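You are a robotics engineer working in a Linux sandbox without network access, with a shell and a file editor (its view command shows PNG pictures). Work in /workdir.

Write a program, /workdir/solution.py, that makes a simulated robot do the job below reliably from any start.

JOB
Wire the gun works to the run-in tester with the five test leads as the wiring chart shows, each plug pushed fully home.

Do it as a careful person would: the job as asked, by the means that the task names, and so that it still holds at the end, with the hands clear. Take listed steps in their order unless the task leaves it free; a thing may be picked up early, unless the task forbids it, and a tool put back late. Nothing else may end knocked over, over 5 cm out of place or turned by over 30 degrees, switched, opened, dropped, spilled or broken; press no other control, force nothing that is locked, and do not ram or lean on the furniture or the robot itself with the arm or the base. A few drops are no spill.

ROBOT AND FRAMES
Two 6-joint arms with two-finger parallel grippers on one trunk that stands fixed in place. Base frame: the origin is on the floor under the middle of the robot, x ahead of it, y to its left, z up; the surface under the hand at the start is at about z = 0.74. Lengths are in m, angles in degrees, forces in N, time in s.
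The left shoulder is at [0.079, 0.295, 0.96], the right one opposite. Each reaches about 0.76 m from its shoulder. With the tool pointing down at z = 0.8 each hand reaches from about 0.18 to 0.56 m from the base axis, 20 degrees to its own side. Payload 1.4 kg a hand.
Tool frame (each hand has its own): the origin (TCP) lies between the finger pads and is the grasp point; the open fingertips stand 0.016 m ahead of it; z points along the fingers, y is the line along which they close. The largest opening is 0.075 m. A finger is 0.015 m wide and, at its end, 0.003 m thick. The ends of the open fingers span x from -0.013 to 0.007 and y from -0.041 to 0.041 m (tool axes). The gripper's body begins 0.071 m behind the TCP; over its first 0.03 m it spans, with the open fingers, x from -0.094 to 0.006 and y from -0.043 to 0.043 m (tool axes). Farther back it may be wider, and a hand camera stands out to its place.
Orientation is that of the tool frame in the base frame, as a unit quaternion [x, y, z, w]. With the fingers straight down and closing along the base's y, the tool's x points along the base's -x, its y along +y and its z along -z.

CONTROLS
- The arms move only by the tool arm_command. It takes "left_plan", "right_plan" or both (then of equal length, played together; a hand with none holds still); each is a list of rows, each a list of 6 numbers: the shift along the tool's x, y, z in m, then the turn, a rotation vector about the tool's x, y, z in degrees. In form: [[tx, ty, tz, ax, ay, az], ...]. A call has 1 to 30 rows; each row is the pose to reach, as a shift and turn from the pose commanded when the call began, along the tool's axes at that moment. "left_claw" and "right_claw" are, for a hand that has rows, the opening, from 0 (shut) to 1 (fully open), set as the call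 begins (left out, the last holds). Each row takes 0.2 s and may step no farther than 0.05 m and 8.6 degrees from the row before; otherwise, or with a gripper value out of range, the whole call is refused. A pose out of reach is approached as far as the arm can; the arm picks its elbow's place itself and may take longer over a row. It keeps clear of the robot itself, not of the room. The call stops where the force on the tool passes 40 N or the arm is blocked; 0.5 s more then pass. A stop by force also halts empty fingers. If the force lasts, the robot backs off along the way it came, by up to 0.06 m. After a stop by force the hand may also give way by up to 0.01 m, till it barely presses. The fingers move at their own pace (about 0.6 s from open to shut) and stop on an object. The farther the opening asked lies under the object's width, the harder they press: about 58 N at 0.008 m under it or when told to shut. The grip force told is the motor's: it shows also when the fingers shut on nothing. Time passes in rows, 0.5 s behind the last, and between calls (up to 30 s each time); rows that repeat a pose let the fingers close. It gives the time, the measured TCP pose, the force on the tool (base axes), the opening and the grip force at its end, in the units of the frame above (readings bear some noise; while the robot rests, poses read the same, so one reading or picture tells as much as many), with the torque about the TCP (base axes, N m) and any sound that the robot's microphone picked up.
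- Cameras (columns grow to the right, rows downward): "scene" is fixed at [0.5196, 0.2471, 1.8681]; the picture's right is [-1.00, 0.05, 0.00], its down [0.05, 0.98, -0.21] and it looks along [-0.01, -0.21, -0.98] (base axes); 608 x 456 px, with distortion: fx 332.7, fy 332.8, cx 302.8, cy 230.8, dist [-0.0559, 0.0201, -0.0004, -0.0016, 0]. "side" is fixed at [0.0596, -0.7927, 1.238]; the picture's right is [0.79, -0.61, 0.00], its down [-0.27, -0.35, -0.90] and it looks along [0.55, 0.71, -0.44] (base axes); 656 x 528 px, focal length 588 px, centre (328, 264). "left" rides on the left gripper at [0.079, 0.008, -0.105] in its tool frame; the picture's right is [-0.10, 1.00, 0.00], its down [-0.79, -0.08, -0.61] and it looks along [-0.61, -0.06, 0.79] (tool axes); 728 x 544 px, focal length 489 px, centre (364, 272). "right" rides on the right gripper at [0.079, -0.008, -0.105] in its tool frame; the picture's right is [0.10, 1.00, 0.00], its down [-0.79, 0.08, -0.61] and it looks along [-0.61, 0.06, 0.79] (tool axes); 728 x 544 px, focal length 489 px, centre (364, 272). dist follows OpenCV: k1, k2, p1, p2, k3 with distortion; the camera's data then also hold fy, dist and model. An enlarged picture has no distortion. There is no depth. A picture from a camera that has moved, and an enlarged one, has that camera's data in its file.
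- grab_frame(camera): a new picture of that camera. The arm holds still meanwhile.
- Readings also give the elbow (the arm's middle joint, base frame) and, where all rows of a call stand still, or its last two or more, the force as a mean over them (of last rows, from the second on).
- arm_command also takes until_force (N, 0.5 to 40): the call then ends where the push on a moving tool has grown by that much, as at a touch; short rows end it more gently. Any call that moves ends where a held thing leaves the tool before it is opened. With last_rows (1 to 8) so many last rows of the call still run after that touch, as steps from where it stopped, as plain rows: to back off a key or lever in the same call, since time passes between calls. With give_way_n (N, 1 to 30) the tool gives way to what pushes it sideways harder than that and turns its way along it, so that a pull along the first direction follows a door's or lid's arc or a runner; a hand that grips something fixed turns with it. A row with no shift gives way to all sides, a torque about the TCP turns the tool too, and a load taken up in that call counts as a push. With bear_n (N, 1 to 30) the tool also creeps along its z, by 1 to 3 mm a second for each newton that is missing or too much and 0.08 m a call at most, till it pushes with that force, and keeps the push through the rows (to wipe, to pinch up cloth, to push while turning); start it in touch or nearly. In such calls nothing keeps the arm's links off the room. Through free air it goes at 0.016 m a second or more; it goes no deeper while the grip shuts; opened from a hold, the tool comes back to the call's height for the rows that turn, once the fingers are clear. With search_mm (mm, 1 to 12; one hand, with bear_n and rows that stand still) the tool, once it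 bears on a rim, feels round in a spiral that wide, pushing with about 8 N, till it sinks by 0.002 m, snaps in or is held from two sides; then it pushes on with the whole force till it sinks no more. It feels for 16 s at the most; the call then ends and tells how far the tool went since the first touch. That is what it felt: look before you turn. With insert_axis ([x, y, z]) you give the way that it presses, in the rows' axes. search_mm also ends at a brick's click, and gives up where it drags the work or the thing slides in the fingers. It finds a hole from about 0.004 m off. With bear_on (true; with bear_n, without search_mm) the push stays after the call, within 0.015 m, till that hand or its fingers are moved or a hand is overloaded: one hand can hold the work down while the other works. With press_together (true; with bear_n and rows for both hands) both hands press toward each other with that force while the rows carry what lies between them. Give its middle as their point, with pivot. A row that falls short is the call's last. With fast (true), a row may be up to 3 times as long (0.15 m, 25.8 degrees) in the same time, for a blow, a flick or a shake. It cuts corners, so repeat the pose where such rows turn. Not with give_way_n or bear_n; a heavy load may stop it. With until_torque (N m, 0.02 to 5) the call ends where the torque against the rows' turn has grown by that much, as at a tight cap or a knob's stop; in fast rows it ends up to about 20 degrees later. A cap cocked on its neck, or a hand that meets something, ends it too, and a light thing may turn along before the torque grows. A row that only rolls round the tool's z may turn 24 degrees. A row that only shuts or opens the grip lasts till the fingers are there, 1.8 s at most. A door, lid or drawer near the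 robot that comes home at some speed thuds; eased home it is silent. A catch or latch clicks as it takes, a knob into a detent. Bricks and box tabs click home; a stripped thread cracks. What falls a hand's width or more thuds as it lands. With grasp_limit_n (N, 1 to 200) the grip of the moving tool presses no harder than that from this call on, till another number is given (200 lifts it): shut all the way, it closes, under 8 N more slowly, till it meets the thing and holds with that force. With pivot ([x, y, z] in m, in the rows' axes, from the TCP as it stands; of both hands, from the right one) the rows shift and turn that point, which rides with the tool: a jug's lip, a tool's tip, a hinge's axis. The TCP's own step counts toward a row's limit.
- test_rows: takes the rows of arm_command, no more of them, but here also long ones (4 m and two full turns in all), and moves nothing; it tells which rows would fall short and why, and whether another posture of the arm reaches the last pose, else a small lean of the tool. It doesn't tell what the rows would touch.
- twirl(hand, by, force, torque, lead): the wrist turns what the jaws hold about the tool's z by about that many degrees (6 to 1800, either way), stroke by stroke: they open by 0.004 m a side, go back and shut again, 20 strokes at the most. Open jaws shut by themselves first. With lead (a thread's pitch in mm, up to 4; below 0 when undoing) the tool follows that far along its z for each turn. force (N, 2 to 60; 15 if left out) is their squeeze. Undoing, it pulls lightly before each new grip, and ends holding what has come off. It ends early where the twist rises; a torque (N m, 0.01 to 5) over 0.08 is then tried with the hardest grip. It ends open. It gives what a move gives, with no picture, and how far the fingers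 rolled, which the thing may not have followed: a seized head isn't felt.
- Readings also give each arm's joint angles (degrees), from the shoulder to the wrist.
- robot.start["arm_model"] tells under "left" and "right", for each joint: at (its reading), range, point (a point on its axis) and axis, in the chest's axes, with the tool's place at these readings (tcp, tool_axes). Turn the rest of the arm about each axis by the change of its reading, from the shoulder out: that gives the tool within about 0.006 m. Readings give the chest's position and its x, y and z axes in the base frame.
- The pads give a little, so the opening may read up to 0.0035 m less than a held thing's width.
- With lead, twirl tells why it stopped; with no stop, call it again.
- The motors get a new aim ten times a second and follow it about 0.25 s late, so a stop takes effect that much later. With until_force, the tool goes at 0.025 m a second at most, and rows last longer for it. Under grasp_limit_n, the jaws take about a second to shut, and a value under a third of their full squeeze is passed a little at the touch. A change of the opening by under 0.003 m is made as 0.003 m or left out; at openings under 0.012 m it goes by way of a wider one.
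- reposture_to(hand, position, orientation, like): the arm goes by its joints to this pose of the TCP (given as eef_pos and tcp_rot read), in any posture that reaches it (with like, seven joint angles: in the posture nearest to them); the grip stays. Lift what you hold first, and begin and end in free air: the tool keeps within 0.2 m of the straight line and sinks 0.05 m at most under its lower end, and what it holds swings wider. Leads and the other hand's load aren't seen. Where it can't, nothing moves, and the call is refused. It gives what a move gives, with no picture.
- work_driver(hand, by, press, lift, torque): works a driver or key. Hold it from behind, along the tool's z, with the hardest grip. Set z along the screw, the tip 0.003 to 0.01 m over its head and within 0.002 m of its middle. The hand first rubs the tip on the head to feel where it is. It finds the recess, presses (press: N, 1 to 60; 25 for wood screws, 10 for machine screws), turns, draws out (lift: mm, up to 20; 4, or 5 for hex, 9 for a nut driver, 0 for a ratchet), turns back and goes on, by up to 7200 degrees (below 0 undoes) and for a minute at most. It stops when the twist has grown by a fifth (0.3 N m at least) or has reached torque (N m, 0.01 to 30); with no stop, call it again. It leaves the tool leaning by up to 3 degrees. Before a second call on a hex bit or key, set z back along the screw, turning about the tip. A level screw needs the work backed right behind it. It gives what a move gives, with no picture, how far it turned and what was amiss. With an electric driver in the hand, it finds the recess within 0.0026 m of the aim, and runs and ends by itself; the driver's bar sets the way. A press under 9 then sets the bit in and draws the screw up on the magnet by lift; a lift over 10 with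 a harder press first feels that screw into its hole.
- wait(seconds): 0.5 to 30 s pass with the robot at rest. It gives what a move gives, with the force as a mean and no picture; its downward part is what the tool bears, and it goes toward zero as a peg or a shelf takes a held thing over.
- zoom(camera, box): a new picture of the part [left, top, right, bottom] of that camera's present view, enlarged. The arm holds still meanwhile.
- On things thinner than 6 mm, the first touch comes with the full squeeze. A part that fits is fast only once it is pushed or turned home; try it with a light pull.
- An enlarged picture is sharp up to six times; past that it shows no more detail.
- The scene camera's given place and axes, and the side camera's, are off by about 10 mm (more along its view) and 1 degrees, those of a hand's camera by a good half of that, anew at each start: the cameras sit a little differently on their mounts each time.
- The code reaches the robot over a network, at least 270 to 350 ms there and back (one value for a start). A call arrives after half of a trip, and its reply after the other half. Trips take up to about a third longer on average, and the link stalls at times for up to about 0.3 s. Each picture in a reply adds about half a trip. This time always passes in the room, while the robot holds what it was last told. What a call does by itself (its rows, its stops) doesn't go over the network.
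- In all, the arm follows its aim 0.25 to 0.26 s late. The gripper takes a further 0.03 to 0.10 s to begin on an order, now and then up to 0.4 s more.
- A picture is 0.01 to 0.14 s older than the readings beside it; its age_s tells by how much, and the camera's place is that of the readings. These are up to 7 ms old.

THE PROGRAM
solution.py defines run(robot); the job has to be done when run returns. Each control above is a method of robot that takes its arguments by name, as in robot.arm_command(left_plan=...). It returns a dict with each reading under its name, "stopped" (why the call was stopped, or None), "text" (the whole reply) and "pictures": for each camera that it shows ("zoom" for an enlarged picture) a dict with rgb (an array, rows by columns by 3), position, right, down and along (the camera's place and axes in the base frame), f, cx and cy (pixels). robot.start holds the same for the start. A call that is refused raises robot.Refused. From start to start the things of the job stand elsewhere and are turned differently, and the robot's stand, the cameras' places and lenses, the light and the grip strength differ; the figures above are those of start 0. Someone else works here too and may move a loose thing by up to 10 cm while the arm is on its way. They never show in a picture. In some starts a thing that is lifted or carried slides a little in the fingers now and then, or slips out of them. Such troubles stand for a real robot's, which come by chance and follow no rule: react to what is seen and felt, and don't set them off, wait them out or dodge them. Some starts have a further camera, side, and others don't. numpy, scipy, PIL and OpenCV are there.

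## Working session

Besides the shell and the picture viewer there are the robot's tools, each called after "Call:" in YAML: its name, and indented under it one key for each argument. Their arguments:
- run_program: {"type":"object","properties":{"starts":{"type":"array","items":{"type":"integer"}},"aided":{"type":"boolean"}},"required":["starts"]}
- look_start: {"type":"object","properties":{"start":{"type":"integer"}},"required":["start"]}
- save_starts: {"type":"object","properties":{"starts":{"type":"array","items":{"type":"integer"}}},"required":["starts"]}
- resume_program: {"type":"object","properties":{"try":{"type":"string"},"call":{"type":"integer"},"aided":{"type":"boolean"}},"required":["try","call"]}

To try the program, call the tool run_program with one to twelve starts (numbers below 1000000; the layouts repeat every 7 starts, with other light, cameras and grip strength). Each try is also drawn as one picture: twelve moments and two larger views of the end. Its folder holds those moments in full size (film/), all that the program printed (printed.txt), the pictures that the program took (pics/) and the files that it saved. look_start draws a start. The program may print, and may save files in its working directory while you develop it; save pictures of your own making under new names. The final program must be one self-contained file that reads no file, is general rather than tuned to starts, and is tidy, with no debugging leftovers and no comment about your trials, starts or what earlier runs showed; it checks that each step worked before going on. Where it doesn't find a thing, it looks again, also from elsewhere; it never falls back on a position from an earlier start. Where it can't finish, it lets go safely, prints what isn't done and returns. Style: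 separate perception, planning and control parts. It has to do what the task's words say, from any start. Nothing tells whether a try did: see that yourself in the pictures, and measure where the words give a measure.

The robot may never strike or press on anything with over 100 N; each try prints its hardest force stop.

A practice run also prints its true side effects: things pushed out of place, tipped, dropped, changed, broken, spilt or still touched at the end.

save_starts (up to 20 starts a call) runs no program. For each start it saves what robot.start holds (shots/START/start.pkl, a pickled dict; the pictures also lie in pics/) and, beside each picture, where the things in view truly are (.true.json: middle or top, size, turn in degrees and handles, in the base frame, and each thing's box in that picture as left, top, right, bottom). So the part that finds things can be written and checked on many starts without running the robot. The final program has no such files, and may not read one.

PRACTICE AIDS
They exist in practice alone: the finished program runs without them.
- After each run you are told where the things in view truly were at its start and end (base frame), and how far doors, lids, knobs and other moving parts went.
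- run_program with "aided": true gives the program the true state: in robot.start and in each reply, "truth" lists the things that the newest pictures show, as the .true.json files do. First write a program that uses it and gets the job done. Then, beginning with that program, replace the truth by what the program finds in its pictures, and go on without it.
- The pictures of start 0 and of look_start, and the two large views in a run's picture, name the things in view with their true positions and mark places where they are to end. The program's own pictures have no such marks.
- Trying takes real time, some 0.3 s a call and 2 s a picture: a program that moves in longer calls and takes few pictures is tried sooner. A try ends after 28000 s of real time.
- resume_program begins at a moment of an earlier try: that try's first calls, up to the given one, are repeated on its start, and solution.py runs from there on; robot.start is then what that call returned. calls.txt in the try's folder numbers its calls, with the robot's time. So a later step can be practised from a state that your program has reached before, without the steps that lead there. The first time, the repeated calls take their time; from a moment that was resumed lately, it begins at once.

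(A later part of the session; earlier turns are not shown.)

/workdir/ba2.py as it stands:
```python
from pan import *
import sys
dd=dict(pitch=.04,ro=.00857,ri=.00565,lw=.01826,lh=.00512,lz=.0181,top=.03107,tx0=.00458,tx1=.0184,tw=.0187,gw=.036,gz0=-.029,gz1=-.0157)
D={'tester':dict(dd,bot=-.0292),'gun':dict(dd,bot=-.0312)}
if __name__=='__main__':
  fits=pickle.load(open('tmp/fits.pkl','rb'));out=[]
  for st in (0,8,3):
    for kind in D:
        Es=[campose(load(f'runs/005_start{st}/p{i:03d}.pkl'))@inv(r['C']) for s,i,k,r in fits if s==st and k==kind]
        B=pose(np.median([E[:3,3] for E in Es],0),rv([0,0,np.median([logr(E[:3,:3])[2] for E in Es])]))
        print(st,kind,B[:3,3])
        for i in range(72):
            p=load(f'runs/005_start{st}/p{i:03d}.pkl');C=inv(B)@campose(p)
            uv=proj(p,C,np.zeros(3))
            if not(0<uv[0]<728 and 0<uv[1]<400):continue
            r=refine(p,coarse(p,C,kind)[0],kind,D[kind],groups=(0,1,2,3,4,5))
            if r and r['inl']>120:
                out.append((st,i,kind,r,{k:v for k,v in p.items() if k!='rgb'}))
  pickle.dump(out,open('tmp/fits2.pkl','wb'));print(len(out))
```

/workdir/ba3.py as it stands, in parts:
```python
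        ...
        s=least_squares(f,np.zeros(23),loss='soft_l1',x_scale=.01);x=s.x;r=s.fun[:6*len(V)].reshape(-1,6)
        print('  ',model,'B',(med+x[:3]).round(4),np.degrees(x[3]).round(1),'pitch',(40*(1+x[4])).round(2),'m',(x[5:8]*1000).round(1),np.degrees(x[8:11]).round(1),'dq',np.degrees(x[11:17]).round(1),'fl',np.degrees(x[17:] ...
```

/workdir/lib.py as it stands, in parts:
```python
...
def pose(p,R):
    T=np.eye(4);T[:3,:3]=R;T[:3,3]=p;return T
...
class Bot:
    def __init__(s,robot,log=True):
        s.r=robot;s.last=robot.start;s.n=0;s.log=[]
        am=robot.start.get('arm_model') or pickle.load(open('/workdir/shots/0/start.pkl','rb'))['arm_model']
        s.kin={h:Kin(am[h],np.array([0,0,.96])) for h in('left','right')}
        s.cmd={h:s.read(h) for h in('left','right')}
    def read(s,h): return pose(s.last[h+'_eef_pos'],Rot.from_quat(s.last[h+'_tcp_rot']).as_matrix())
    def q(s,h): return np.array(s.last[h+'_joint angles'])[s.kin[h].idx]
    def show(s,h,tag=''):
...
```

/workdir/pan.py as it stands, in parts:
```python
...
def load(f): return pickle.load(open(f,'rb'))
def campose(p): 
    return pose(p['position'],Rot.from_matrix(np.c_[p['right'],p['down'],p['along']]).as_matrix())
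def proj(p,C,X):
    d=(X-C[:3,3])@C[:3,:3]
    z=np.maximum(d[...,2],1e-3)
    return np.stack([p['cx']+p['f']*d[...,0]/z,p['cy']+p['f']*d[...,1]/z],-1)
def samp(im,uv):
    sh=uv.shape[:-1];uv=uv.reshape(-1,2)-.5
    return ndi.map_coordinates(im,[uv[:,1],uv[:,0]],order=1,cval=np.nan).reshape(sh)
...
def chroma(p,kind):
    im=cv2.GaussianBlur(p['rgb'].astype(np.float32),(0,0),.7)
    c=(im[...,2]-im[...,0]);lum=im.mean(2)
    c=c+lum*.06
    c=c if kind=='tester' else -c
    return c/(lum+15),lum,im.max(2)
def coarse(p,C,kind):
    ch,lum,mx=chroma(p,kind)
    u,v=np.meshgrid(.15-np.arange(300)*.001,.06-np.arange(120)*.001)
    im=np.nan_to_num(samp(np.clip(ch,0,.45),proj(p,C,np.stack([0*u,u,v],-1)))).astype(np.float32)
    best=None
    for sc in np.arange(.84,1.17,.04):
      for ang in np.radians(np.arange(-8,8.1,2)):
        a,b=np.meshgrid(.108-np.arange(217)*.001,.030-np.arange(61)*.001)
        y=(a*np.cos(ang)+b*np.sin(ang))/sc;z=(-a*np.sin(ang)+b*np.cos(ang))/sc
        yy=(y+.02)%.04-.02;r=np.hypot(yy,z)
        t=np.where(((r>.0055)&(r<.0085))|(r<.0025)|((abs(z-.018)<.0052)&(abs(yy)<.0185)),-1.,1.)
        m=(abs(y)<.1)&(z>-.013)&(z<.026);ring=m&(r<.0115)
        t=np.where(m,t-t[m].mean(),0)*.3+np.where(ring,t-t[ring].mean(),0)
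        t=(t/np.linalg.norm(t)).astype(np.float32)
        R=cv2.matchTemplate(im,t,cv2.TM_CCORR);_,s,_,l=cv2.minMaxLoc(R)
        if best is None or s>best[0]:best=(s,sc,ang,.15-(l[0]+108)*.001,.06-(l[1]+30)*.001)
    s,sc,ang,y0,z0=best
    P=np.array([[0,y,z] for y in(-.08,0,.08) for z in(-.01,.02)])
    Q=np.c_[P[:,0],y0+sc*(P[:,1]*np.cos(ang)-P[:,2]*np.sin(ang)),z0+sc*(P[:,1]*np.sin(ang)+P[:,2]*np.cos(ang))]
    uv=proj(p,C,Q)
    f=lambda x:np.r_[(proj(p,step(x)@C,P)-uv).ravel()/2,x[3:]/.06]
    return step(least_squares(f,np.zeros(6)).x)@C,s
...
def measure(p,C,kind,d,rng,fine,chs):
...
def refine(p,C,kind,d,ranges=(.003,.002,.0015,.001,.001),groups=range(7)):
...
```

```bash
cd /workdir; export OMP_NUM_THREADS=1; python3 - <<'E'
from ba2 import *
ims=[]
for st,i in ((0,36),(0,40),(0,48),(0,54),(8,40),(8,50),(3,44),(3,60),(0,3),(8,5),(3,7),(3,9)):
    p=load(f'runs/005_start{st}/p{i:03d}.pkl');kind='gun' if i>35 else 'tester'
    C=inv(pose([.47,-.145 if i>35 else .125,.78],np.eye(3)))@campose(p)
    u,v=np.meshgrid(.15-np.arange(300)*.001,.06-np.arange(120)*.001)
    uv=proj(p,C,np.stack([0*u,u,v],-1))
    ch,lum,mx=chroma(p,kind)
    a=np.nan_to_num(np.dstack([samp(p['rgb'][...,k].astype(float),uv) for k in(2,1,0)]))
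    b=np.nan_to_num(samp(np.clip(ch,0,1),uv))*255
    ims.append(np.hstack([a,np.dstack([b]*3)]))
cv2.imwrite('tmp/a.png',cv2.resize(np.hstack([np.vstack(ims[:6]),np.vstack(ims[6:])]),None,fx=1.4,fy=1.4))
E
```

```text
[ WARN:0@0.696] global loadsave.cpp:1063 imwrite_ Unsupported depth image for selected encoder is fallbacked to CV_8U.
```

View /workdir/tmp/a.png

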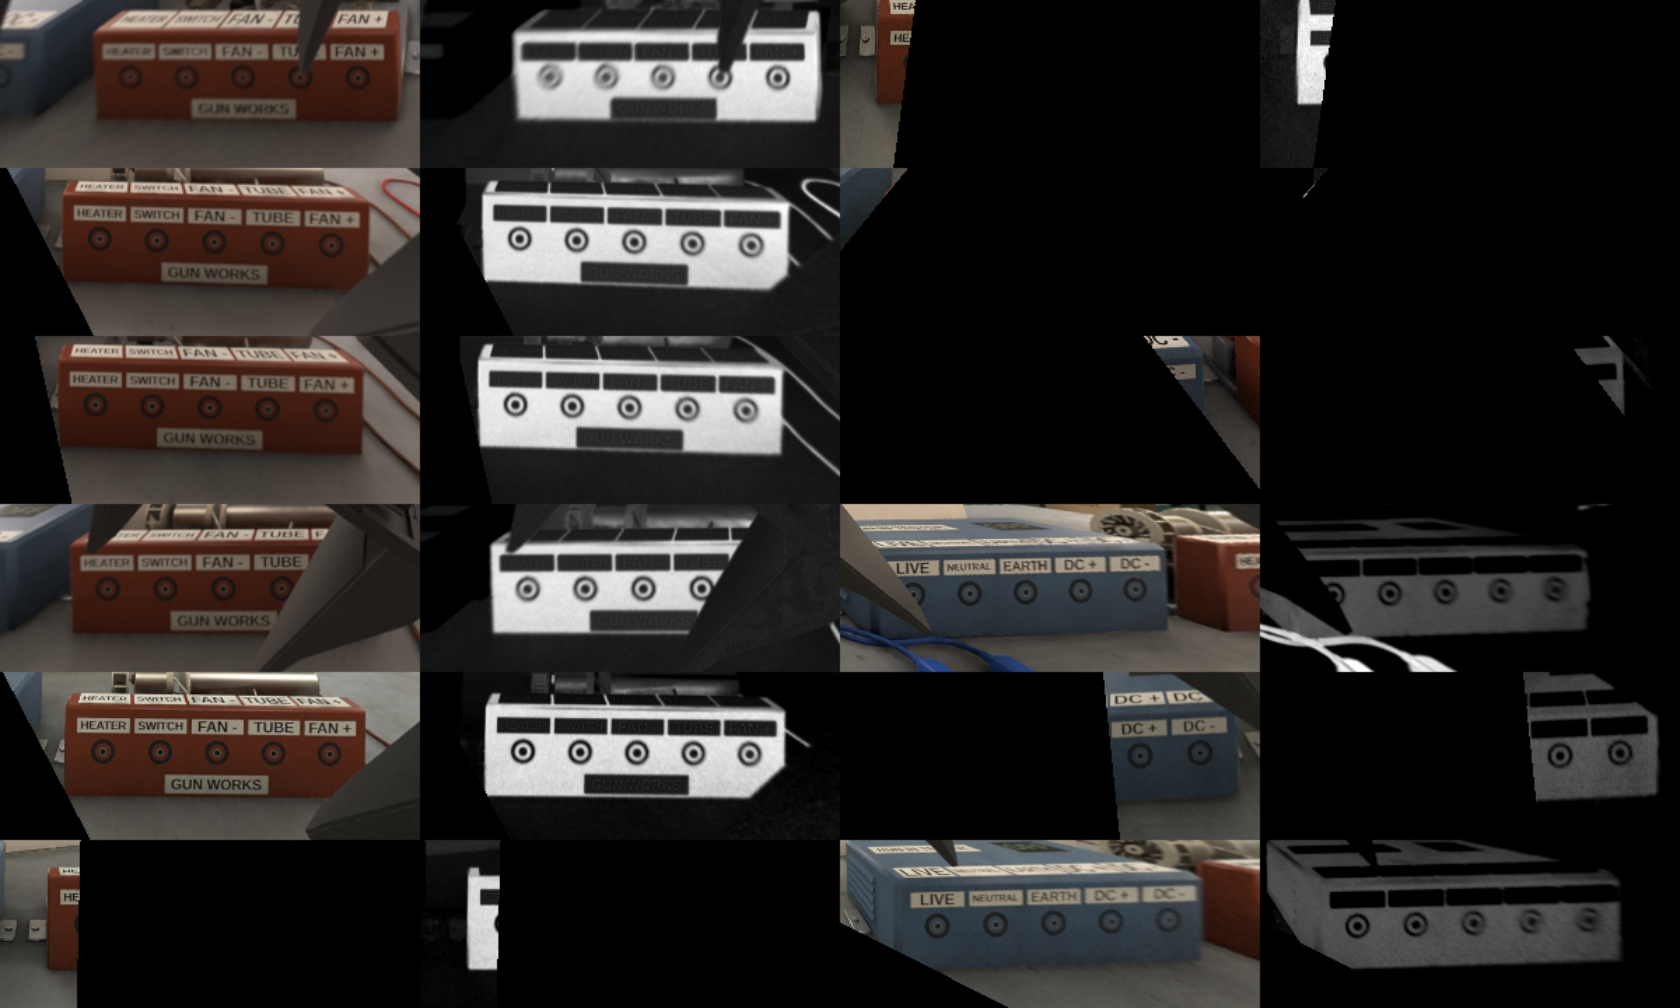

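```bash
cd /workdir; export OMP_NUM_THREADS=1; python3 - <<'E'
import re
s=open('pan.py').read()
s=s.replace("    return c/(lum+15),lum,im.max(2)","    return c/(lum+15)*(1 if kind=='tester' else .5),lum,im.max(2)")
s=s.replace("yy=(y+.02)%.04-.02;r=np.hypot(yy,z)","y=y/1.1;z=z/1.1;yy=(y+.02)%.04-.02;r=np.hypot(yy,z)")
s=s.replace("np.meshgrid(.108-np.arange(217)*.001,.030-np.arange(61)*.001)","np.meshgrid(.118-np.arange(237)*.001,.033-np.arange(67)*.001)").replace("l[0]+108","l[0]+118").replace("l[1]+30","l[1]+33").replace("np.arange(.84,1.17,.04)","np.arange(.88,1.13,.04)").replace("np.arange(-8,8.1,2)","np.arange(-6,6.1,2)")
open('pan.py','w').write(s)
s=open('ba2.py').read()
s=s.replace("if __name__","D={k:{a:b*1.1 for a,b in d.items()} for k,d in D.items()}\nif __name__")
s=s.replace("        print(st,kind,B[:3,3])","        B=pose([.475,.128 if kind=='tester' else -.145,.778],np.eye(3))")
open('ba2.py','w').write(s)
E
python3 ba2.py; sed -i "s/(40\*(1+x/(44*(1+x/" ba3.py; python3 ba3.py
```

```text
79
0 left 22 mount [ 0.0794  0.0079 -0.1044] fk err 0.0005045212813309385
   mount B [0.4838 0.1198 0.7746] 2.2 pitch 44.35 m [-13.    4.   10.8] [1.4 1.9 0.4] dq [0. 0. 0. 0. 0. 0.] fl [0. 0. 0. 0. 0. 0.] res [1.89 1.15 4.34 0.97 0.7  0.73]
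   joint B [0.4721 0.1321 0.7724] 0.9 pitch 44.26 m [-1.5  2.5  4. ] [-0.1 -1.3  1.7] dq [-0.6  0.4  0.7  1.3  0.9  1.1] fl [0. 0. 0. 0. 0. 0.] res [0.63 0.73 0.16 0.13 0.29 0.16]
   flex B [0.4715 0.1319 0.7717] 0.8 pitch 44.27 m [-1.6  1.9  4.3] [-0.1 -1.3  1.6] dq [-0.6 -0.   0.3  1.3  0.9  1.1] fl [0.  0.3 0.6 0.1 0.7 1.1] res [0.55 0.72 0.13 0.09 0.28 0.16]Traceback (most recent call last):
  File "/workdir/ba3.py", line 10, in <module>
    Es=np.array([campose(f[4])@inv(f[3]['C']) for f in V]);med=np.median(Es[:,:3,3],0)
                                                                         ~~^^^^^^^^
IndexError: too many indices for array: array is 1-dimensional, but 3 were indexed
```

```bash
cd /workdir; export OMP_NUM_THREADS=1; python3 - <<'E'
from ba2 import *
F=pickle.load(open('tmp/fits2.pkl','rb'))
from collections import Counter
print(Counter((f[0],f[2],f[4]['cam']) for f in F))
p=load('runs/005_start0/p048.pkl');kind='gun'
C=inv(pose([.475,-.145,.778],np.eye(3)))@campose(p)
C1,s=coarse(p,C,kind);print(s,(campose(p)@inv(C1))[:3,3])
chs=chroma(p,kind)
for r in (.003,.001):
    m=measure(p,C1,kind,D[kind],r,r<.002,chs);print(np.bincount(m[4]))
r=refine(p,C1,kind,D[kind],groups=(0,1,2,3,4,5));print(r['inl'],r['rms'])
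E
```

```text
Counter({(3, 'gun', 'right'): 23, (0, 'tester', 'left'): 22, (8, 'gun', 'right'): 15, (8, 'tester', 'left'): 11, (0, 'gun', 'left'): 2, (8, 'tester', 'right'): 2, (8, 'gun', 'left'): 2, (3, 'tester', 'right'): 2})
7.895510673522949 [ 0.4832 -0.1489  0.7781]
[61 69 53  8 23 23 10]
[12 14  9  3  6  4]
83 0.10237608852604721
```

```bash
cd /workdir; mkdir -p src; cat > src/a_geometry.py <<'E'
"""Wires the gun works to the run-in tester with the five test leads."""

import cv2
import numpy as np
from scipy import ndimage
from scipy.optimize import least_squares
from scipy.spatial.transform import Rotation

# =============================================================================
# Geometry
# =============================================================================

X, Y, Z = np.eye(3)
TOOL_DOWN = np.diag([-1.0, 1.0, -1.0])


def pose(position=(0, 0, 0), rotation=np.eye(3)):
    result = np.eye(4)
    result[:3, :3] = rotation
    result[:3, 3] = position
    return result


def inverse(frame):
    return pose(-frame[:3, :3].T @ frame[:3, 3], frame[:3, :3].T)


def apply(frame, points):
    return np.asarray(points, float) @ frame[:3, :3].T + frame[:3, 3]


def shifted(frame, offset):
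    """The frame moved by an offset given in base axes."""
    return pose(frame[:3, 3] + offset, frame[:3, :3])


def turn(vector):
    return cv2.Rodrigues(np.asarray(vector, float))[0]


def turn_vector(rotation):
    return Rotation.from_matrix(rotation).as_rotvec()


def small_pose(values):
    """A pose from a shift and a rotation vector."""
    return pose(values[:3], turn(values[3:6]))


def pose_error(frame, reference):
    """Shift and rotation vector, in base axes, from the reference to the frame."""
    return np.r_[frame[:3, 3] - reference[:3, 3],
                 turn_vector(frame[:3, :3] @ reference[:3, :3].T)]


def yawed(degrees):
    return turn(np.radians(degrees) * Z)


def yaw_of(direction):
    return np.degrees(np.arctan2(direction[1], direction[0]))


def wrap(degrees):
    return (degrees + 180.0) % 360.0 - 180.0


def unit(vector):
    return vector / np.linalg.norm(vector, axis=-1, keepdims=True)


def tool_rotation(heading, tilt=0.0, lean=0.0):
    """The camera faces the heading, the fingers tilt toward it and lean about it."""
    return Rotation.from_euler("ZXY", [heading, lean, -tilt], degrees=True).as_matrix() @ TOOL_DOWN


def tool_angles(rotation):
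    heading, lean, pitch = Rotation.from_matrix(rotation @ TOOL_DOWN).as_euler("ZXY", degrees=True)
    return np.array([heading, -pitch, lean])


class Kinematics:
    """One arm's joints, from the robot's own arm model."""

    def __init__(self, model, chest):
        self.used = [i for i, axis in enumerate(model["axis"]) if np.linalg.norm(axis) > 0.5]
        self.home = np.array(model["at"])[self.used]
        self.limits = np.array(model["range"])[self.used]
        self.axes = unit(np.array(model["axis"])[self.used]) @ chest[:3, :3].T
        self.points = apply(chest, np.array(model["point"])[self.used])
        tool_axes = Rotation.from_matrix(np.array(model["tool_axes"]).T).as_matrix()
        self.tool = chest @ pose(model["tcp"], tool_axes)

    def chain(self, joints):
        """The tool's pose with every joint's axis and a point on it."""
        frame, axes, points = np.eye(4), [], []
        for axis, point, angle in zip(self.axes, self.points, np.radians(joints - self.home)):
            axes.append(frame[:3, :3] @ axis)
            points.append(apply(frame, point))
            rotation = turn(axis * angle)
            frame = frame @ pose(point - rotation @ point, rotation)
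        return frame @ self.tool, np.array(axes), np.array(points)

    def solve(self, target, seed=None):
        """Joint angles for a pose, whatever their limits, or None out of reach."""
        joints = np.array([0.0, 30, 90, 50, 90, 0] if seed is None else seed)
        weights = np.array([1, 1, 1, 0.2, 0.2, 0.2])
        for _ in range(30):
            tool, axes, points = self.chain(joints)
            error = pose_error(target, tool) * weights
            if np.linalg.norm(error) < 1e-4:
                joints[5] = wrap(joints[5])
                return joints
            jacobian = np.c_[np.cross(axes, tool[:3, 3] - points), axes].T * weights[:, None]
            change = np.linalg.solve(jacobian.T @ jacobian + 1e-5 * np.eye(6), jacobian.T @ error)
            joints = joints + np.degrees(change * min(1.0, 0.5 / np.abs(change).max()))
            joints[2] = max(joints[2], 20.0)
        return None

    def room(self, joints):
        """Degrees left to the nearest joint limit or to a stretched elbow."""
        if joints is None:
            return -90.0
        to_limits = np.minimum(joints - self.limits[:, 0], self.limits[:, 1] - joints)
        return min(to_limits.min(), joints[2] - 35.0)

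E
cat > src/b_panels.py <<'E'

# =============================================================================
# Perception: pictures
# =============================================================================


class View:
    """A colour-balanced picture with the pose of its camera."""

    def __init__(self, picture, camera, balance):
        self.rgb = picture["rgb"].astype(np.float32) * np.float32(balance)
        self.focal = picture["f"]
        self.centre = np.array([picture["cx"], picture["cy"]])
        self.camera = camera

    def project(self, points, frame=np.eye(4)):
        """Pixels of points that are given in a frame."""
        local = apply(inverse(self.camera) @ frame, points)
        return self.centre + self.focal * local[..., :2] / np.maximum(local[..., 2:], 1e-3)

    def ray(self, pixels):
        flat = (np.asarray(pixels, float) - self.centre) / self.focal
        return np.concatenate([flat, np.ones_like(flat[..., :1])], -1) @ self.camera[:3, :3].T


def sample(image, pixels):
    """Interpolated values at a grid of pixels, NaN outside the picture."""
    where = np.clip(pixels - 0.5, -10, 10000).astype(np.float32)
    return cv2.remap(image, where[..., 0], where[..., 1], cv2.INTER_LINEAR,
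                     borderMode=cv2.BORDER_CONSTANT, borderValue=(np.nan,) * 3)


def colour_balance(rgb):
    """Channel gains that make the bench top grey."""
    pixels = rgb[::4, ::4].reshape(-1, 3).astype(float)
    pixels = pixels[(pixels.min(1) > 60) & (pixels.max(1) < 235)]
    pixels = pixels[np.ptp(pixels, axis=1) < 0.25 * pixels.max(1)]
    return 1.0 / np.median(pixels / pixels.mean(1, keepdims=True), axis=0)


def strongest_rise(profiles, steps):
    """Where each profile rises most steeply, favouring its middle; NaN where it does not."""
    slope = ndimage.gaussian_filter1d(np.nan_to_num(np.gradient(profiles, axis=1)), 1.0, axis=1,
                                      mode="nearest")
    before, here, after = slope[:, :-2], slope[:, 1:-1], slope[:, 2:]
    peaks = np.where((here > before) & (here >= after), here, 0.0)
    best = np.argmax(peaks * np.exp(-0.5 * (steps[1:-1] / steps[-1]) ** 2), axis=1)
    before, here, after, peak = (a[np.arange(len(best)), best] for a in (before, here, after, peaks))
    fraction = 0.5 * (before - after) / np.minimum(before - 2 * here + after, -1e-9)
    return np.where(peak > 0, steps[best + 1] + fraction * (steps[1] - steps[0]), np.nan)


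def find_fingertips(view):
    """Pixels of the two open fingers' far corners, the picture's left one first."""
    grey = cv2.GaussianBlur(view.rgb.max(2), (0, 0), 0.8)
    bench = np.median(grey[: len(grey) // 3])
    dark = cv2.morphologyEx((grey < 0.62 * bench).astype(np.uint8), cv2.MORPH_OPEN, np.ones((3, 3)))
    tips = []
    for columns in (slice(0, int(view.centre[0])), slice(int(view.centre[0]), None)):
        _, parts, stats, _ = cv2.connectedComponentsWithStats(dark[:, columns])
        if len(stats) < 2:
            return None
        rows, cols = np.nonzero(parts == 1 + np.argmax(stats[1:, cv2.CC_STAT_AREA]))
        top = rows < rows.min() + 4
        tips.append([cols[top].mean() + columns.start + 0.5, rows.min() + 0.5])
    return np.array(tips)


# =============================================================================
# Perception: the two socket panels
# A panel's frame: origin at its middle socket, x into it, y to the left, z up.
# =============================================================================

SOCKET_PITCH = 0.0442
SOCKET_HEIGHT = 0.034
RING_INNER, RING_OUTER = 0.00624, 0.00947
LABEL_HALF_WIDTH, LABEL_HALF_HEIGHT, LABEL_RISE = 0.02018, 0.00566, 0.0200
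PANEL_TOP = 0.03433
TOP_LABEL_HALF_WIDTH, TOP_LABEL_FRONT, TOP_LABEL_BACK = 0.02066, 0.00506, 0.02033
SOCKET_OFFSETS = SOCKET_PITCH * np.arange(2, -3, -1)
PAINT_BLUENESS = {"tester": 0.42, "gun works": -0.85}


def panel_edges():
    """Points on the printed edges: place, way to the paint, face normal, and ring or label."""
    edges = []
    for y in SOCKET_OFFSETS:
        for angle in np.arange(16) * np.pi / 8:
            way = np.cos(angle) * Y + np.sin(angle) * Z
            edges += [(y * Y + RING_OUTER * way, way, -X, True),
                      (y * Y + RING_INNER * way, -way, -X, True)]
        top_middle = (TOP_LABEL_FRONT + TOP_LABEL_BACK) / 2 * X + PANEL_TOP * Z
        labels = [(LABEL_RISE * Z, LABEL_HALF_WIDTH, LABEL_HALF_HEIGHT, Z, -X),
                  (top_middle, TOP_LABEL_HALF_WIDTH, (TOP_LABEL_BACK - TOP_LABEL_FRONT) / 2, X, Z)]
        for middle, half_width, half_height, up, normal in labels:
            middle = middle + y * Y
            for side in (-1, 1):
                edges += [(middle + t * half_width * Y + side * half_height * up, side * up, normal, False)
                          for t in np.linspace(-0.87, 0.87, 9)]
                edges += [(middle + side * half_width * Y + t * half_height * up, side * Y, normal, False)
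                          for t in (-0.6, 0.0, 0.6)]
    return [np.array(column) for column in zip(*edges)]


PANEL_EDGES = panel_edges()


def paint_map(view, kind):
    """About 1 where the picture has that panel's paint, 0 where it is grey."""
    rgb = cv2.GaussianBlur(view.rgb, (0, 0), 0.7)
    blueness = (rgb[..., 2] - rgb[..., 0]) / (rgb.mean(2) + 15)
    return np.clip(blueness / PAINT_BLUENESS[kind], -0.2, 1.3)


def search_panel(view, kind, guess, span, sockets_needed):
    """A rough pose from the row of rings, looked for within a span to either side of a guess."""
    y, z = np.meshgrid(np.arange(span + 0.12, -span - 0.12, -0.001), np.arange(0.07, -0.07, -0.001))
    grid = np.stack([0 * y, y, z], -1)
    paint = np.nan_to_num(sample(paint_map(view, kind), view.project(grid, guess)))
    radius = np.hypot(*np.mgrid[-12:13, -12:13]) * 0.001
    printed = ((radius > RING_INNER) & (radius < RING_OUTER)) | (radius < 0.0028)
    painted = ~printed & (radius < 0.0125)
    kernel = (painted / painted.sum() - printed / printed.sum()).astype(np.float32)
    response = cv2.filter2D(paint, -1, kernel)
    response *= cv2.filter2D(np.float32(paint > 0.4), -1, np.float32(painted / painted.sum())) > 0.8
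    near = np.clip(ndimage.maximum_filter(response, 5), 0, 0.35)
    best = (0.0, None)
    for pitch in SOCKET_PITCH * 1000 * np.arange(0.76, 1.3, 0.03):
        for slope in np.arange(-0.18, 0.19, 0.03):
            steps = np.rint(np.outer(np.arange(-2, 3), [pitch * slope, pitch])).astype(int)
            total = sum(np.roll(near, -step, (0, 1)) for step in steps) * (np.abs(y) <= span)
            if total.max() > best[0]:
                best = (total.max(), np.unravel_index(total.argmax(), total.shape) + steps)
    model, seen = [], []
    for offset, (row, column) in zip(SOCKET_OFFSETS, best[1] if best[0] else []):
        window = np.s_[max(row - 4, 0):row + 5, max(column - 4, 0):column + 5]
        if response[window].size and response[window].max() > 0.15:
            model.append(offset * Y)
            seen.append(grid[window].reshape(-1, 3)[response[window].argmax()])
    if len(model) < sockets_needed:
        return None
    pixels = view.project(seen, guess)

    def residuals(change):
        return np.r_[(view.project(model, guess @ small_pose(change)) - pixels).ravel(), change[3:] / 0.04]

    return guess @ small_pose(least_squares(residuals, np.zeros(6), x_scale=0.01).x)


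def fit_panel(view, kind, guess, shift_doubt=0.02, turn_doubt=0.1):
    """The pose that lays rings and labels on the picture, and how many edge points agree."""
    points, ways, normals, on_ring = PANEL_EDGES
    paint = paint_map(view, kind)
    smooth = cv2.GaussianBlur(view.rgb, (0, 0), 0.7)
    brightest, grey = smooth.max(2), smooth.mean(2)
    facing = (unit(apply(inverse(guess), view.camera[:3, 3]) - points) * normals).sum(1) > 0.25
    pixel = 0.5 * view.focal / 490
    doubt = np.repeat([shift_doubt, turn_doubt], 3)
    change = np.zeros(6)
    for reach in (0.003, 0.002, 0.0012, 0.001):
        panel = guess @ small_pose(change)
        steps = np.linspace(-reach, reach, 25)
        lines = view.project(points[:, None] + steps[:, None] * ways[:, None], panel)
        if reach > 0.0015:
            profiles = sample(paint, lines)
        else:
            profiles = np.where(on_ring[:, None], sample(brightest, lines), -sample(grey, lines))
        found = points + np.nan_to_num(rise := strongest_rise(profiles, steps))[:, None] * ways
        sides = view.project(found[:, None] + np.array([[-0.001], [0.0013]]) * ways[:, None], panel)
        (inside, outside), (light_inside, light_outside) = sample(paint, sides).T, sample(grey, sides).T
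        good = facing & np.isfinite(rise) & (outside > 0.35) & (outside - inside > 0.15)
        good &= on_ring | (light_inside > 1.15 * light_outside)
        if good.sum() < 15:
            return guess, 0
        pixels = view.project(found[good], panel)
        along = view.project((found + 0.001 * np.cross(normals, ways))[good], panel) - pixels
        across = unit(along[:, ::-1] * [-1, 1])

        def misses(values):
            seen = view.project(points[good], guess @ small_pose(values))
            return ((seen - pixels) * across).sum(1) / pixel

        change = robust_fit(misses, change, doubt, 3.0 if reach > 0.0015 else 1.0)
    return guess @ small_pose(change), int((np.abs(misses(change)) < 1.5).sum())


def robust_fit(misses, values, doubt, tolerance, rounds=4):
    """Gauss-Newton steps that discount outliers and keep each value within its doubt of zero."""
    for _ in range(rounds):
        now = misses(values)
        slopes = np.array([misses(values + 1e-3 * d * e) - now
                           for d, e in zip(doubt, np.eye(len(values)))]).T / 1e-3
        weights = 1.0 / (1.0 + (now / tolerance) ** 2)
        normal = slopes.T @ (weights[:, None] * slopes) + np.eye(len(values))
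        values = values - doubt * np.linalg.solve(normal, slopes.T @ (weights * now) + values / doubt)
    return values

E
cat > build.sh <<'E'
#!/bin/bash
cd /workdir; cat src/*.py > core.py
E
chmod +x build.sh; ./build.sh; cat > t_pan.py <<'E'
from core import *
import pickle,time
np.set_printoptions(precision=4,suppress=True,linewidth=170)
def load(f): return pickle.load(open(f,'rb'))
def campose(p): return pose(p['position'],Rotation.from_matrix(np.c_[p['right'],p['down'],p['along']]).as_matrix())
if __name__=='__main__':
  out=[];t0=time.time()
  for st in (0,8,3):
    bal={h:np.median([colour_balance(load(f'runs/005_start{st}/p{i:03d}.pkl')['rgb']) for i in r],0) for h,r in(('left',range(0,36,4)),('right',range(36,72,4)))}
    for i in range(72):
        p=load(f'runs/005_start{st}/p{i:03d}.pkl');v=View(p,campose(p),bal[p['cam']])
        for kind in PAINT_BLUENESS:
            g=pose([.47,.128 if kind=='tester' else -.145,.778])
            uv=v.project(g[:3,3])
            if not(-100<uv[0]<828 and 0<uv[1]<400):continue
            B=search_panel(v,kind,g,.02,3)
            if B is None: continue
            B,n=fit_panel(v,kind,B)
            out.append((st,i,kind,dict(C=inverse(B)@v.camera,inl=n),{k:v for k,v in p.items() if k!='rgb'}))
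    print(st,bal,[o[3]['inl'] for o in out if o[0]==st],time.time()-t0)
  pickle.dump(out,open('tmp/fits2.pkl','wb'))
E
export OMP_NUM_THREADS=1; python3 t_pan.py
```

```text
0 {'left': array([0.961 , 1.0048, 1.0378]), 'right': array([0.9354, 1.0039, 1.0702])} [300, 306, 325, 228, 324, 238, 257, 292, 322, 310, 336, 199, 306, 345, 387, 384, 148, 367, 363, 308, 222, 356, 361, 186, 393, 398, 357, 296, 340, 391, 188, 260, 348, 334, 337, 319, 297, 324, 225, 306, 375, 194, 304, 313, 306, 332, 215, 278, 302, 261, 313, 336, 284, 337, 260, 244, 270, 211, 159, 245, 277, 296, 281, 221, 231, 322, 274, 283, 308, 329, 277, 301, 328, 249] 7.973258972167969
8 {'left': array([0.9472, 0.991 , 1.0712]), 'right': array([0.9676, 0.9839, 1.0503])} [281, 277, 319, 326, 215, 248, 293, 315, 297, 329, 303, 374, 377, 366, 369, 342, 307, 226, 356, 362, 189, 395, 380, 339, 287, 320, 380, 204, 278, 317, 350, 344, 303, 294, 302, 303, 361, 324, 339, 212, 343, 334, 339, 300, 323, 335, 370, 348, 307, 356, 303, 348, 374, 341, 325, 297, 260, 207, 260, 313, 344, 329, 319, 266, 291, 353, 329, 302, 316, 279, 333, 332, 280, 201, 317, 353, 265] 15.984262704849243
3 {'left': array([0.9513, 0.9841, 1.0731]), 'right': array([0.9364, 0.9799, 1.0974])} [246, 279, 257, 252, 220, 275, 302, 244, 242, 284, 297, 301, 307, 280, 282, 275, 384, 339, 334, 209, 295, 330, 164, 220, 289, 347, 306, 252, 197, 266, 275, 232, 313, 315, 206, 330, 348, 355, 276, 336, 325, 354, 351, 210, 355, 322, 354, 350, 306, 328, 304, 161, 163, 302, 327, 197, 341, 334, 278, 266, 279, 158, 351, 333, 284, 290, 305, 348, 355, 280, 219, 331, 353, 300] 23.634414434432983
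```

```bash
cd /workdir; export OMP_NUM_THREADS=1; cat > ba3.py <<'E'
from t_pan import *
F=load('tmp/fits2.pkl')
H=('left','right');KI=list(PAINT_BLUENESS)
for st in (0,8,3):
    am=load(f'shots/{st}/start.pkl')['arm_model']
    K={h:Kinematics(am[h],pose([0,0,.96])) for h in H}
    V=[]
    for f in F:
        if f[0]!=st or f[3]['inl']<240: continue
        h=f[4]['cam'];q=np.array(f[4]['state'][h+'_joint angles'])[K[h].used]
        pq=np.array(load(f'runs/005_start{st}/p{max(f[1]-1,0):03d}.pkl')['state'][h+'_joint angles'])[K[h].used]
        T0,A,P=K[h].chain(q)
        masses=[((P[1]+P[2])/2,1.3,2),((P[2]+P[3])/2,1.0,3),(P[3],.4,3),(P[4],.4,4),(apply(T0,[-.035,0,-.11]),.8,6)]
        tau=np.array([sum(m*9.81*-np.cross(A[j],c-P[j])[2] for c,m,k in masses if k>j) for j in range(6)])
        V.append((H.index(h),KI.index(f[2]),q,T0,tau,campose(f[4]),f[3]['C'],np.tanh((q-pq)/.5)))
    for model in ('joint','flex','flex+play','flex+play+geo'):
        def f(x):
            Bs=[pose([.47+x[0],.128+x[1],.774+x[6]],turn([0,0,x[2]])),pose([.47+x[3],-.145+x[4],.774+x[6]],turn([0,0,x[5]]))];r=[]
            for hi,ki,q,T0,tau,Cr,C,sg in V:
                a=x[8+33*hi:8+33*hi+33];dq=a[6:12].copy()
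                if 'flex' in model:dq+=a[12:18]*tau
                if 'play' in model:dq+=a[18:24]*np.tanh(tau/.1)*.3+a[24:30]*sg*.3
                Ct=K[H[hi]].chain(q+np.degrees(dq))[0]@inverse(T0)@Cr@small_pose(a[:6])
                if 'geo' in model: Ct=shifted(Ct,a[30:33]*.1)
                C=C.copy();C[:3,3]*=1+x[7]
                r.append(pose_error(Ct@inverse(C),Bs[ki])*[1e3,1e3,1e3,172,172,172])
            return np.r_[np.ravel(r),x[8:]/.03]
        s=least_squares(f,np.zeros(74),loss='soft_l1',x_scale=.01,max_nfev=12);x=s.x;r=s.fun[:6*len(V)].reshape(-1,6)
        print(st,model,len(V),'B',(x[:7]*1000).round(1),'pitch',(44.2*(1+x[7])).round(2),'res',(np.median(abs(r),0)*1.48/[1,1,1,3,3,3]).round(2))
        if model in('flex','flex+play'):
          for hi in(0,1):
            a=x[8+33*hi:8+33*hi+33];print('    m',(a[:3]*1000).round(1),np.degrees(a[3:6]).round(1),'dq',np.degrees(a[6:12]).round(1),'fl',np.degrees(a[12:18]).round(2),'pl',(np.degrees(a[18:30])*.3).round(2) if 'play' in model else '')
E
time python3 ba3.py
```

```text
0 joint 60 B [ 0.5  1.1  4.8  2.2 -7.7 -2.  -2.2] pitch 44.15 res [0.75 0.88 1.15 0.2  0.3  0.19]
0 flex 60 B [ 0.7  1.6  4.9  2.5 -6.7  4.8 -2.4] pitch 44.23 res [0.41 0.81 0.3  0.08 0.2  0.12]
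    m [-4.3  0.4  5. ] [-0.3 -0.5  0.5] dq [-0.4  0.2 -0.3  1.6  0.9 -0.7] fl [-0.    0.03  0.12  0.62  0.67  0.51] pl 
    m [-3.1  4.5 -3.3] [-0.3  0.8 -0.3] dq [-0.1  0.1 -0.   0.8 -1.3 -0.5] fl [0.   0.04 0.07 0.68 1.   0.  ] pl 
0 flex+play 60 B [ 0.8  0.1  0.7  2.1 -7.4  2.7 -2.2] pitch 44.12 res [0.24 0.41 0.26 0.07 0.17 0.1 ]
    m [-4.1  0.7  5.6] [-0.4 -0.6  0.5] dq [-0.2  0.4 -0.5  1.5  0.9 -0.7] fl [0.   0.02 0.13 0.56 0.29 0.04] pl [ 0.    0.03 -0.04  0.17  0.08  0.03 -0.13 -0.01 -0.01  0.   -0.03 -0.02]
    m [-3.1  4.3 -3.5] [-0.3  0.7 -0.2] dq [-0.2  0.2 -0.   0.7 -1.3 -0.6] fl [-0.    0.04  0.07  0.51  0.04 -0.08] pl [ 0.    0.02 -0.    0.15  0.2  -0.06 -0.09 -0.    0.01 -0.01  0.01 -0.03]
0 flex+play+geo 60 B [ 0.6  0.   1.   2.  -7.2  2.8 -2. ] pitch 44.1 res [0.25 0.39 0.25 0.07 0.17 0.09]
8 joint 70 B [ 6.   4.7 14.5  9.9 -4.5 13.6 -1.6] pitch 44.24 res [0.61 0.87 0.47 0.16 0.15 0.16]
8 flex 70 B [ 6.1  3.2 12.1  9.3 -5.7 11.2 -1.3] pitch 44.23 res [0.6  0.83 0.32 0.1  0.15 0.15]
    m [-0.4  4.7 -6.4] [-0.3 -0.6  0.9] dq [-0.4  0.5  0.1  1.   0.6 -1.1] fl [ 0.    0.01 -0.03  0.36  0.29 -0.02] pl 
    m [ 0.9 -3.  -8.9] [-0.5 -0.8 -0.3] dq [ 1.  -0.  -0.  -0.8  1.1  0.2] fl [0.   0.05 0.01 0.42 0.4  0.04] pl 
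8 flex+play 70 B [ 6.  -0.8  9.   7.7 -8.7  7.8  0. ] pitch 44.06 res [0.5  0.47 0.59 0.19 0.28 0.17]
    m [-1.4  7.1 -5.1] [-0.  -0.4  0.9] dq [ 0.2  0.1 -0.   0.4  0.7 -0.9] fl [ 0.    0.03  0.07  0.24  0.03 -0.  ] pl [ 0.    0.01 -0.    0.05  0.02 -0.   -0.1   0.    0.02  0.02  0.03 -0.01]
    m [ 0.5 -2.8 -9.7] [-0.6 -0.7 -0.4] dq [ 0.6 -0.1  0.  -0.5  1.   0.1] fl [0.   0.05 0.02 0.12 0.1  0.01] pl [-0.   -0.01  0.   -0.01  0.05  0.01 -0.04  0.01  0.   -0.04  0.    0.02]
8 flex+play+geo 70 B [ 6.  -0.9  8.8  7.5 -8.7  7.6  0. ] pitch 44.06 res [0.52 0.42 0.58 0.19 0.28 0.17]
3 joint 61 B [  2.3  -2.7   6.7   1.4 -12.1   5.8  -3.7] pitch 44.01 res [0.81 1.01 1.24 0.27 0.41 0.16]
3 flex 61 B [ -0.6  -4.   -3.8  -0.8 -12.1  -5.8  -2.7] pitch 43.88 res [0.6  0.65 0.37 0.09 0.11 0.13]
    m [ 9.7  6.4 -6.8] [ 0.3 -0.   0.7] dq [ 0.3  0.1  0.5  0.5  0.1 -0.6] fl [-0.    0.03  0.1  -0.03  0.72  0.09] pl 
    m [-1.7  1.7  1.6] [-0.3 -0.6  1. ] dq [-0.   0.   0.   1.6  1.2  1.2] fl [-0.    0.04  0.09  0.78  0.65  0.22] pl 
3 flex+play 61 B [ -0.7  -4.5  -4.9  -1.1 -12.   -5.4  -1.9] pitch 43.87 res [0.27 0.43 0.31 0.11 0.13 0.09]
    m [ 9.6  6.8 -6.7] [ 0.3 -0.   0.7] dq [ 0.3  0.   0.3  0.6  0.1 -0.6] fl [-0.    0.03  0.11 -0.02  0.29  0.  ] pl [ 0.    0.    0.03  0.14  0.1   0.   -0.11 -0.01  0.01 -0.03 -0.04  0.  ]
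    m [-1.8  2.   1. ] [-0.3 -0.6  1. ] dq [-0.   0.  -0.   1.6  1.2  1.2] fl [0.   0.05 0.09 0.65 0.24 0.1 ] pl [-0.    0.   -0.    0.18  0.12  0.09 -0.08 -0.01  0.01  0.01  0.03  0.  ]
3 flex+play+geo 61 B [ -0.9  -4.2  -3.9  -1.1 -11.5  -4.6  -2.2] pitch 43.84 res [0.3  0.4  0.32 0.1  0.13 0.09]
real	1m43.246s
user	1m43.135s
sys	0m0.072s
```

```bash
cd /workdir; export OMP_NUM_THREADS=1; cat > t_tip.py <<'E'
from t_pan import *
M={(0,'left'):[-4.1,.7,5.6,-.4,-.6,.5],(0,'right'):[-3.1,4.3,-3.5,-.3,.7,-.2],(8,'left'):[-.4,4.7,-6.4,-.3,-.6,.9],(8,'right'):[.9,-3,-8.9,-.5,-.8,-.3],(3,'left'):[9.6,6.8,-6.7,.3,0,.7],(3,'right'):[-1.8,2,1,-.3,-.6,1]}
def tool(s,h): return pose(s[h+'_eef_pos'],Rotation.from_quat(s[h+'_tcp_rot']).as_matrix())
for (st,h),m in M.items():
    ps=[load(f'runs/005_start{st}/p{i:03d}.pkl') for i in (range(36) if h=='left' else range(36,72))]
    p=dict(ps[0],rgb=np.percentile([p['rgb'] for p in ps],85,axis=0))
    mount=np.mean([inverse(tool(p['state'],h))@campose(p) for p in ps],0)
    v=View(p,mount@small_pose(np.r_[np.array(m[:3])/1000,np.radians(m[3:])]),[1,1,1])
    t=find_fingertips(v);r=v.ray(t);c=v.camera[:3,3]
    pts=c+r*((np.array([-.039,.039])-c[1])/r[:,1])[:,None]
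    f=lambda x:(v.project(np.array([[x[0],x[1]-.039,x[2]],[x[0],x[1]+.039,x[2]]]))-t).ravel()
    s=least_squares(f,[0,0,.01]);print(st,h,mount[:3,3],t.ravel().round(1),(s.x*1000).round(1),s.fun.round(1))
for st in range(20):
    s=load(f'shots/{st}/start.pkl');print(st,[(inverse(tool(s,h))@campose(s['pictures'][h]))[:3,3] for h in('left','right')]) if st%5==0 else 0
p=load('runs/003_start0/p000.pkl');a=cv2.resize(p['rgb'][200:280,200:290],None,fx=6,fy=6,interpolation=cv2.INTER_CUBIC);b=cv2.resize(p['rgb'][180:260,490:580],None,fx=6,fy=6,interpolation=cv2.INTER_CUBIC)
cv2.imwrite('tmp/a.png',np.clip(np.hstack([a,b])[:,:,::-1]*2.,0,255).astype(np.uint8))
E
python3 t_tip.py; python3 - <<'E'
from t_pan import *
for f in ('006','008'):
    p=load(f'runs/004_start0/p{f}.pkl');print(p['f'],p['position'],[t for t in p['truth'] if t['name']=='yellow plug'][0])
    c=np.array([.48,.416,.747]);print(np.linalg.norm(c-p['position']))
E
```

```text
0 left [ 0.0794  0.0078 -0.1045] [242.  220.5 528.  196.5] [ 7.1  0.2 14.7] [ 0.2  1.6 -0.1 -1.5]
0 right [ 0.079  -0.0076 -0.105 ] [233.8 191.5 500.6 214.5] [ 6.3 -0.3 13.9] [ 0.1 -0.6 -0.1  0.6]
8 left [ 0.0795  0.0078 -0.1045] [242.9 214.5 507.7 194.5] [ 6.9  1.6 12.8] [ 0.4  3.7 -0.4 -3.6]
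8 right [ 0.0789 -0.0076 -0.1051] [240.6 216.5 499.6 240.5] [ 6.7  0.5 12.8] [-0.1  0.8  0.1 -0.8]
3 left [ 0.0793  0.0078 -0.1045] [202.6 217.5 462.2 193.5] [ 5.7  0.2 13.6] [ 0.1  0.8 -0.1 -0.8]
3 right [ 0.0792 -0.0077 -0.1051] [242.7 194.5 514.1 218.5] [ 6.1  1.  16. ] [-0.2  3.   0.2 -3. ]
0 [array([ 0.0791,  0.0078, -0.1045]), array([ 0.0791, -0.0076, -0.1051])]
5 [array([ 0.0796,  0.0079, -0.1044]), array([ 0.0793, -0.0077, -0.1051])]
10 [array([ 0.0791,  0.0075, -0.1048]), array([ 0.0795, -0.0077, -0.1051])]
15 [array([ 0.0794,  0.0079, -0.1046]), array([ 0.0791, -0.0076, -0.105 ])]
1546.3 [0.4476 0.3628 0.9365] {'name': 'yellow plug', 'centre': [0.48, 0.416, 0.747], 'size': [0.014, 0.014, 0.054], 'yaw': 3.0, 'tilt': 90, 'foot_top_z': [0.74, 0.754]}
0.199474935768883
1773.1 [0.3903 0.4477 0.9335] {'name': 'yellow plug', 'centre': [0.48, 0.416, 0.747], 'size': [0.014, 0.014, 0.054], 'yaw': 3.0, 'tilt': 90, 'foot_top_z': [0.74, 0.754]}
0.2093638698534205
```

View /workdir/tmp/a.png

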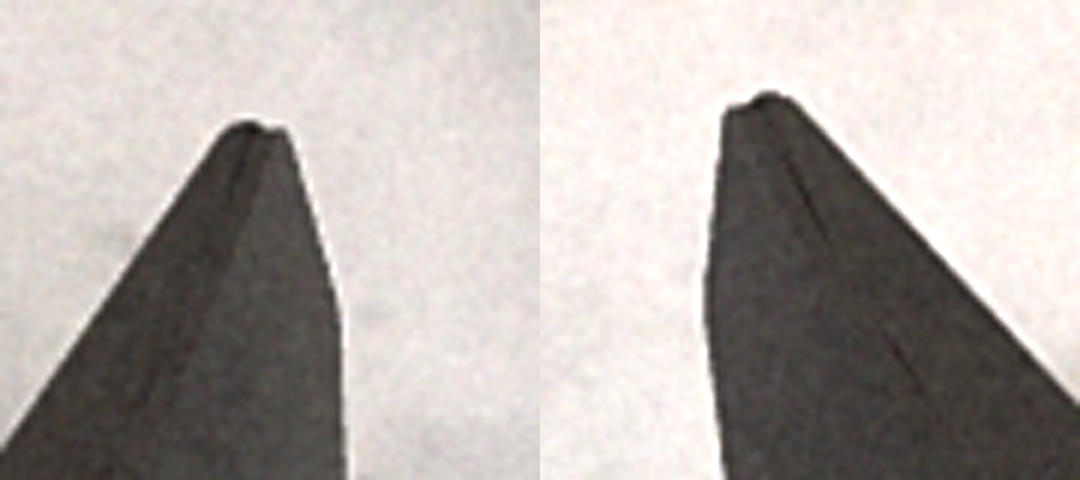

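```bash
cd /workdir; export OMP_NUM_THREADS=1; python3 - <<'E'
from t_pan import *
import json,collections
S=collections.defaultdict(list)
for st in range(20):
    s=load(f'shots/{st}/start.pkl')
    for h in('left','right'):
        p=s['pictures'][h];rgb=cv2.GaussianBlur(p['rgb'].astype(np.float32),(0,0),1)*np.float32(colour_balance(p['rgb'][:250]))
        hsv=cv2.cvtColor(rgb/255,cv2.COLOR_RGB2HSV)
        for t in json.load(open(f'shots/{st}/pics/000_{h}.true.json'))['things']:
            if 'plug' in t['name'] and 'box' in t:
                l,tp,r,b=t['box'];w=hsv[tp:b,l:r];m=ndimage.binary_erosion((w[...,1]>.3)&(w[...,2]>.12),iterations=4)
                if m.sum()>60:
                    hu=wrap(w[m][:,0]);S[t['name']].append([*np.percentile(hu,[10,50,90]),*np.percentile(w[m][:,1],[10,50]),np.median(w[m][:,2])])
        for k,(lo,hi) in {'tester':(195,218),'gun':(3,18)}.items():
            m=ndimage.binary_erosion((hsv[...,0]>lo)&(hsv[...,0]<hi)&(hsv[...,1]>.25)&(hsv[...,2]>.12),iterations=6);m[:230]=0
            if m.sum()>1500: S[k].append([*np.percentile(wrap(hsv[m][:,0]),[10,50,90]),*np.percentile(hsv[m][:,1],[10,50]),np.median(hsv[m][:,2])])
for k,v in S.items():
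    v=np.array(v);print(k,len(v),np.percentile(v,5,axis=0).round(2),np.median(v,0).round(2),np.percentile(v,95,axis=0).round(2))
E
```

```text
blue plug 42 [-139.12 -138.4  -137.19    0.48    0.62    0.36] [-138.49 -137.47 -135.78    0.54    0.67    0.53] [-137.84 -136.54 -134.38    0.64    0.7     0.68]
green plug 38 [-154.27   85.09  131.19    0.35    0.43    0.28] [130.16 132.01 133.48   0.39   0.52   0.48] [132.57 133.82 152.73   0.53   0.62   0.57]
yellow plug 20 [41.8  42.66 43.41  0.54  0.67  0.63] [42.66 43.51 44.5   0.64  0.77  0.74] [44.08 46.43 47.12  0.74  0.82  0.91]
tester 29 [-149.92 -147.64 -146.05    0.27    0.32    0.19] [-148.32 -146.64 -145.39    0.3     0.35    0.29] [-147.19 -146.19 -144.9     0.33    0.38    0.49]
gun 29 [10.78 12.87 13.61  0.5   0.64  0.19] [11.86 13.7  14.46  0.55  0.68  0.23] [12.94 14.32 15.44  0.65  0.71  0.28]
brown plug 32 [14.27 16.87 18.53  0.36  0.43  0.34] [17.82 18.98 20.26  0.49  0.55  0.42] [18.77 19.74 21.21  0.53  0.59  0.52]
red plug 21 [0.23 1.86 2.29 0.56 0.68 0.46] [1.46 2.26 2.84 0.62 0.71 0.63] [2.38 3.01 3.78 0.69 0.73 0.81]
```

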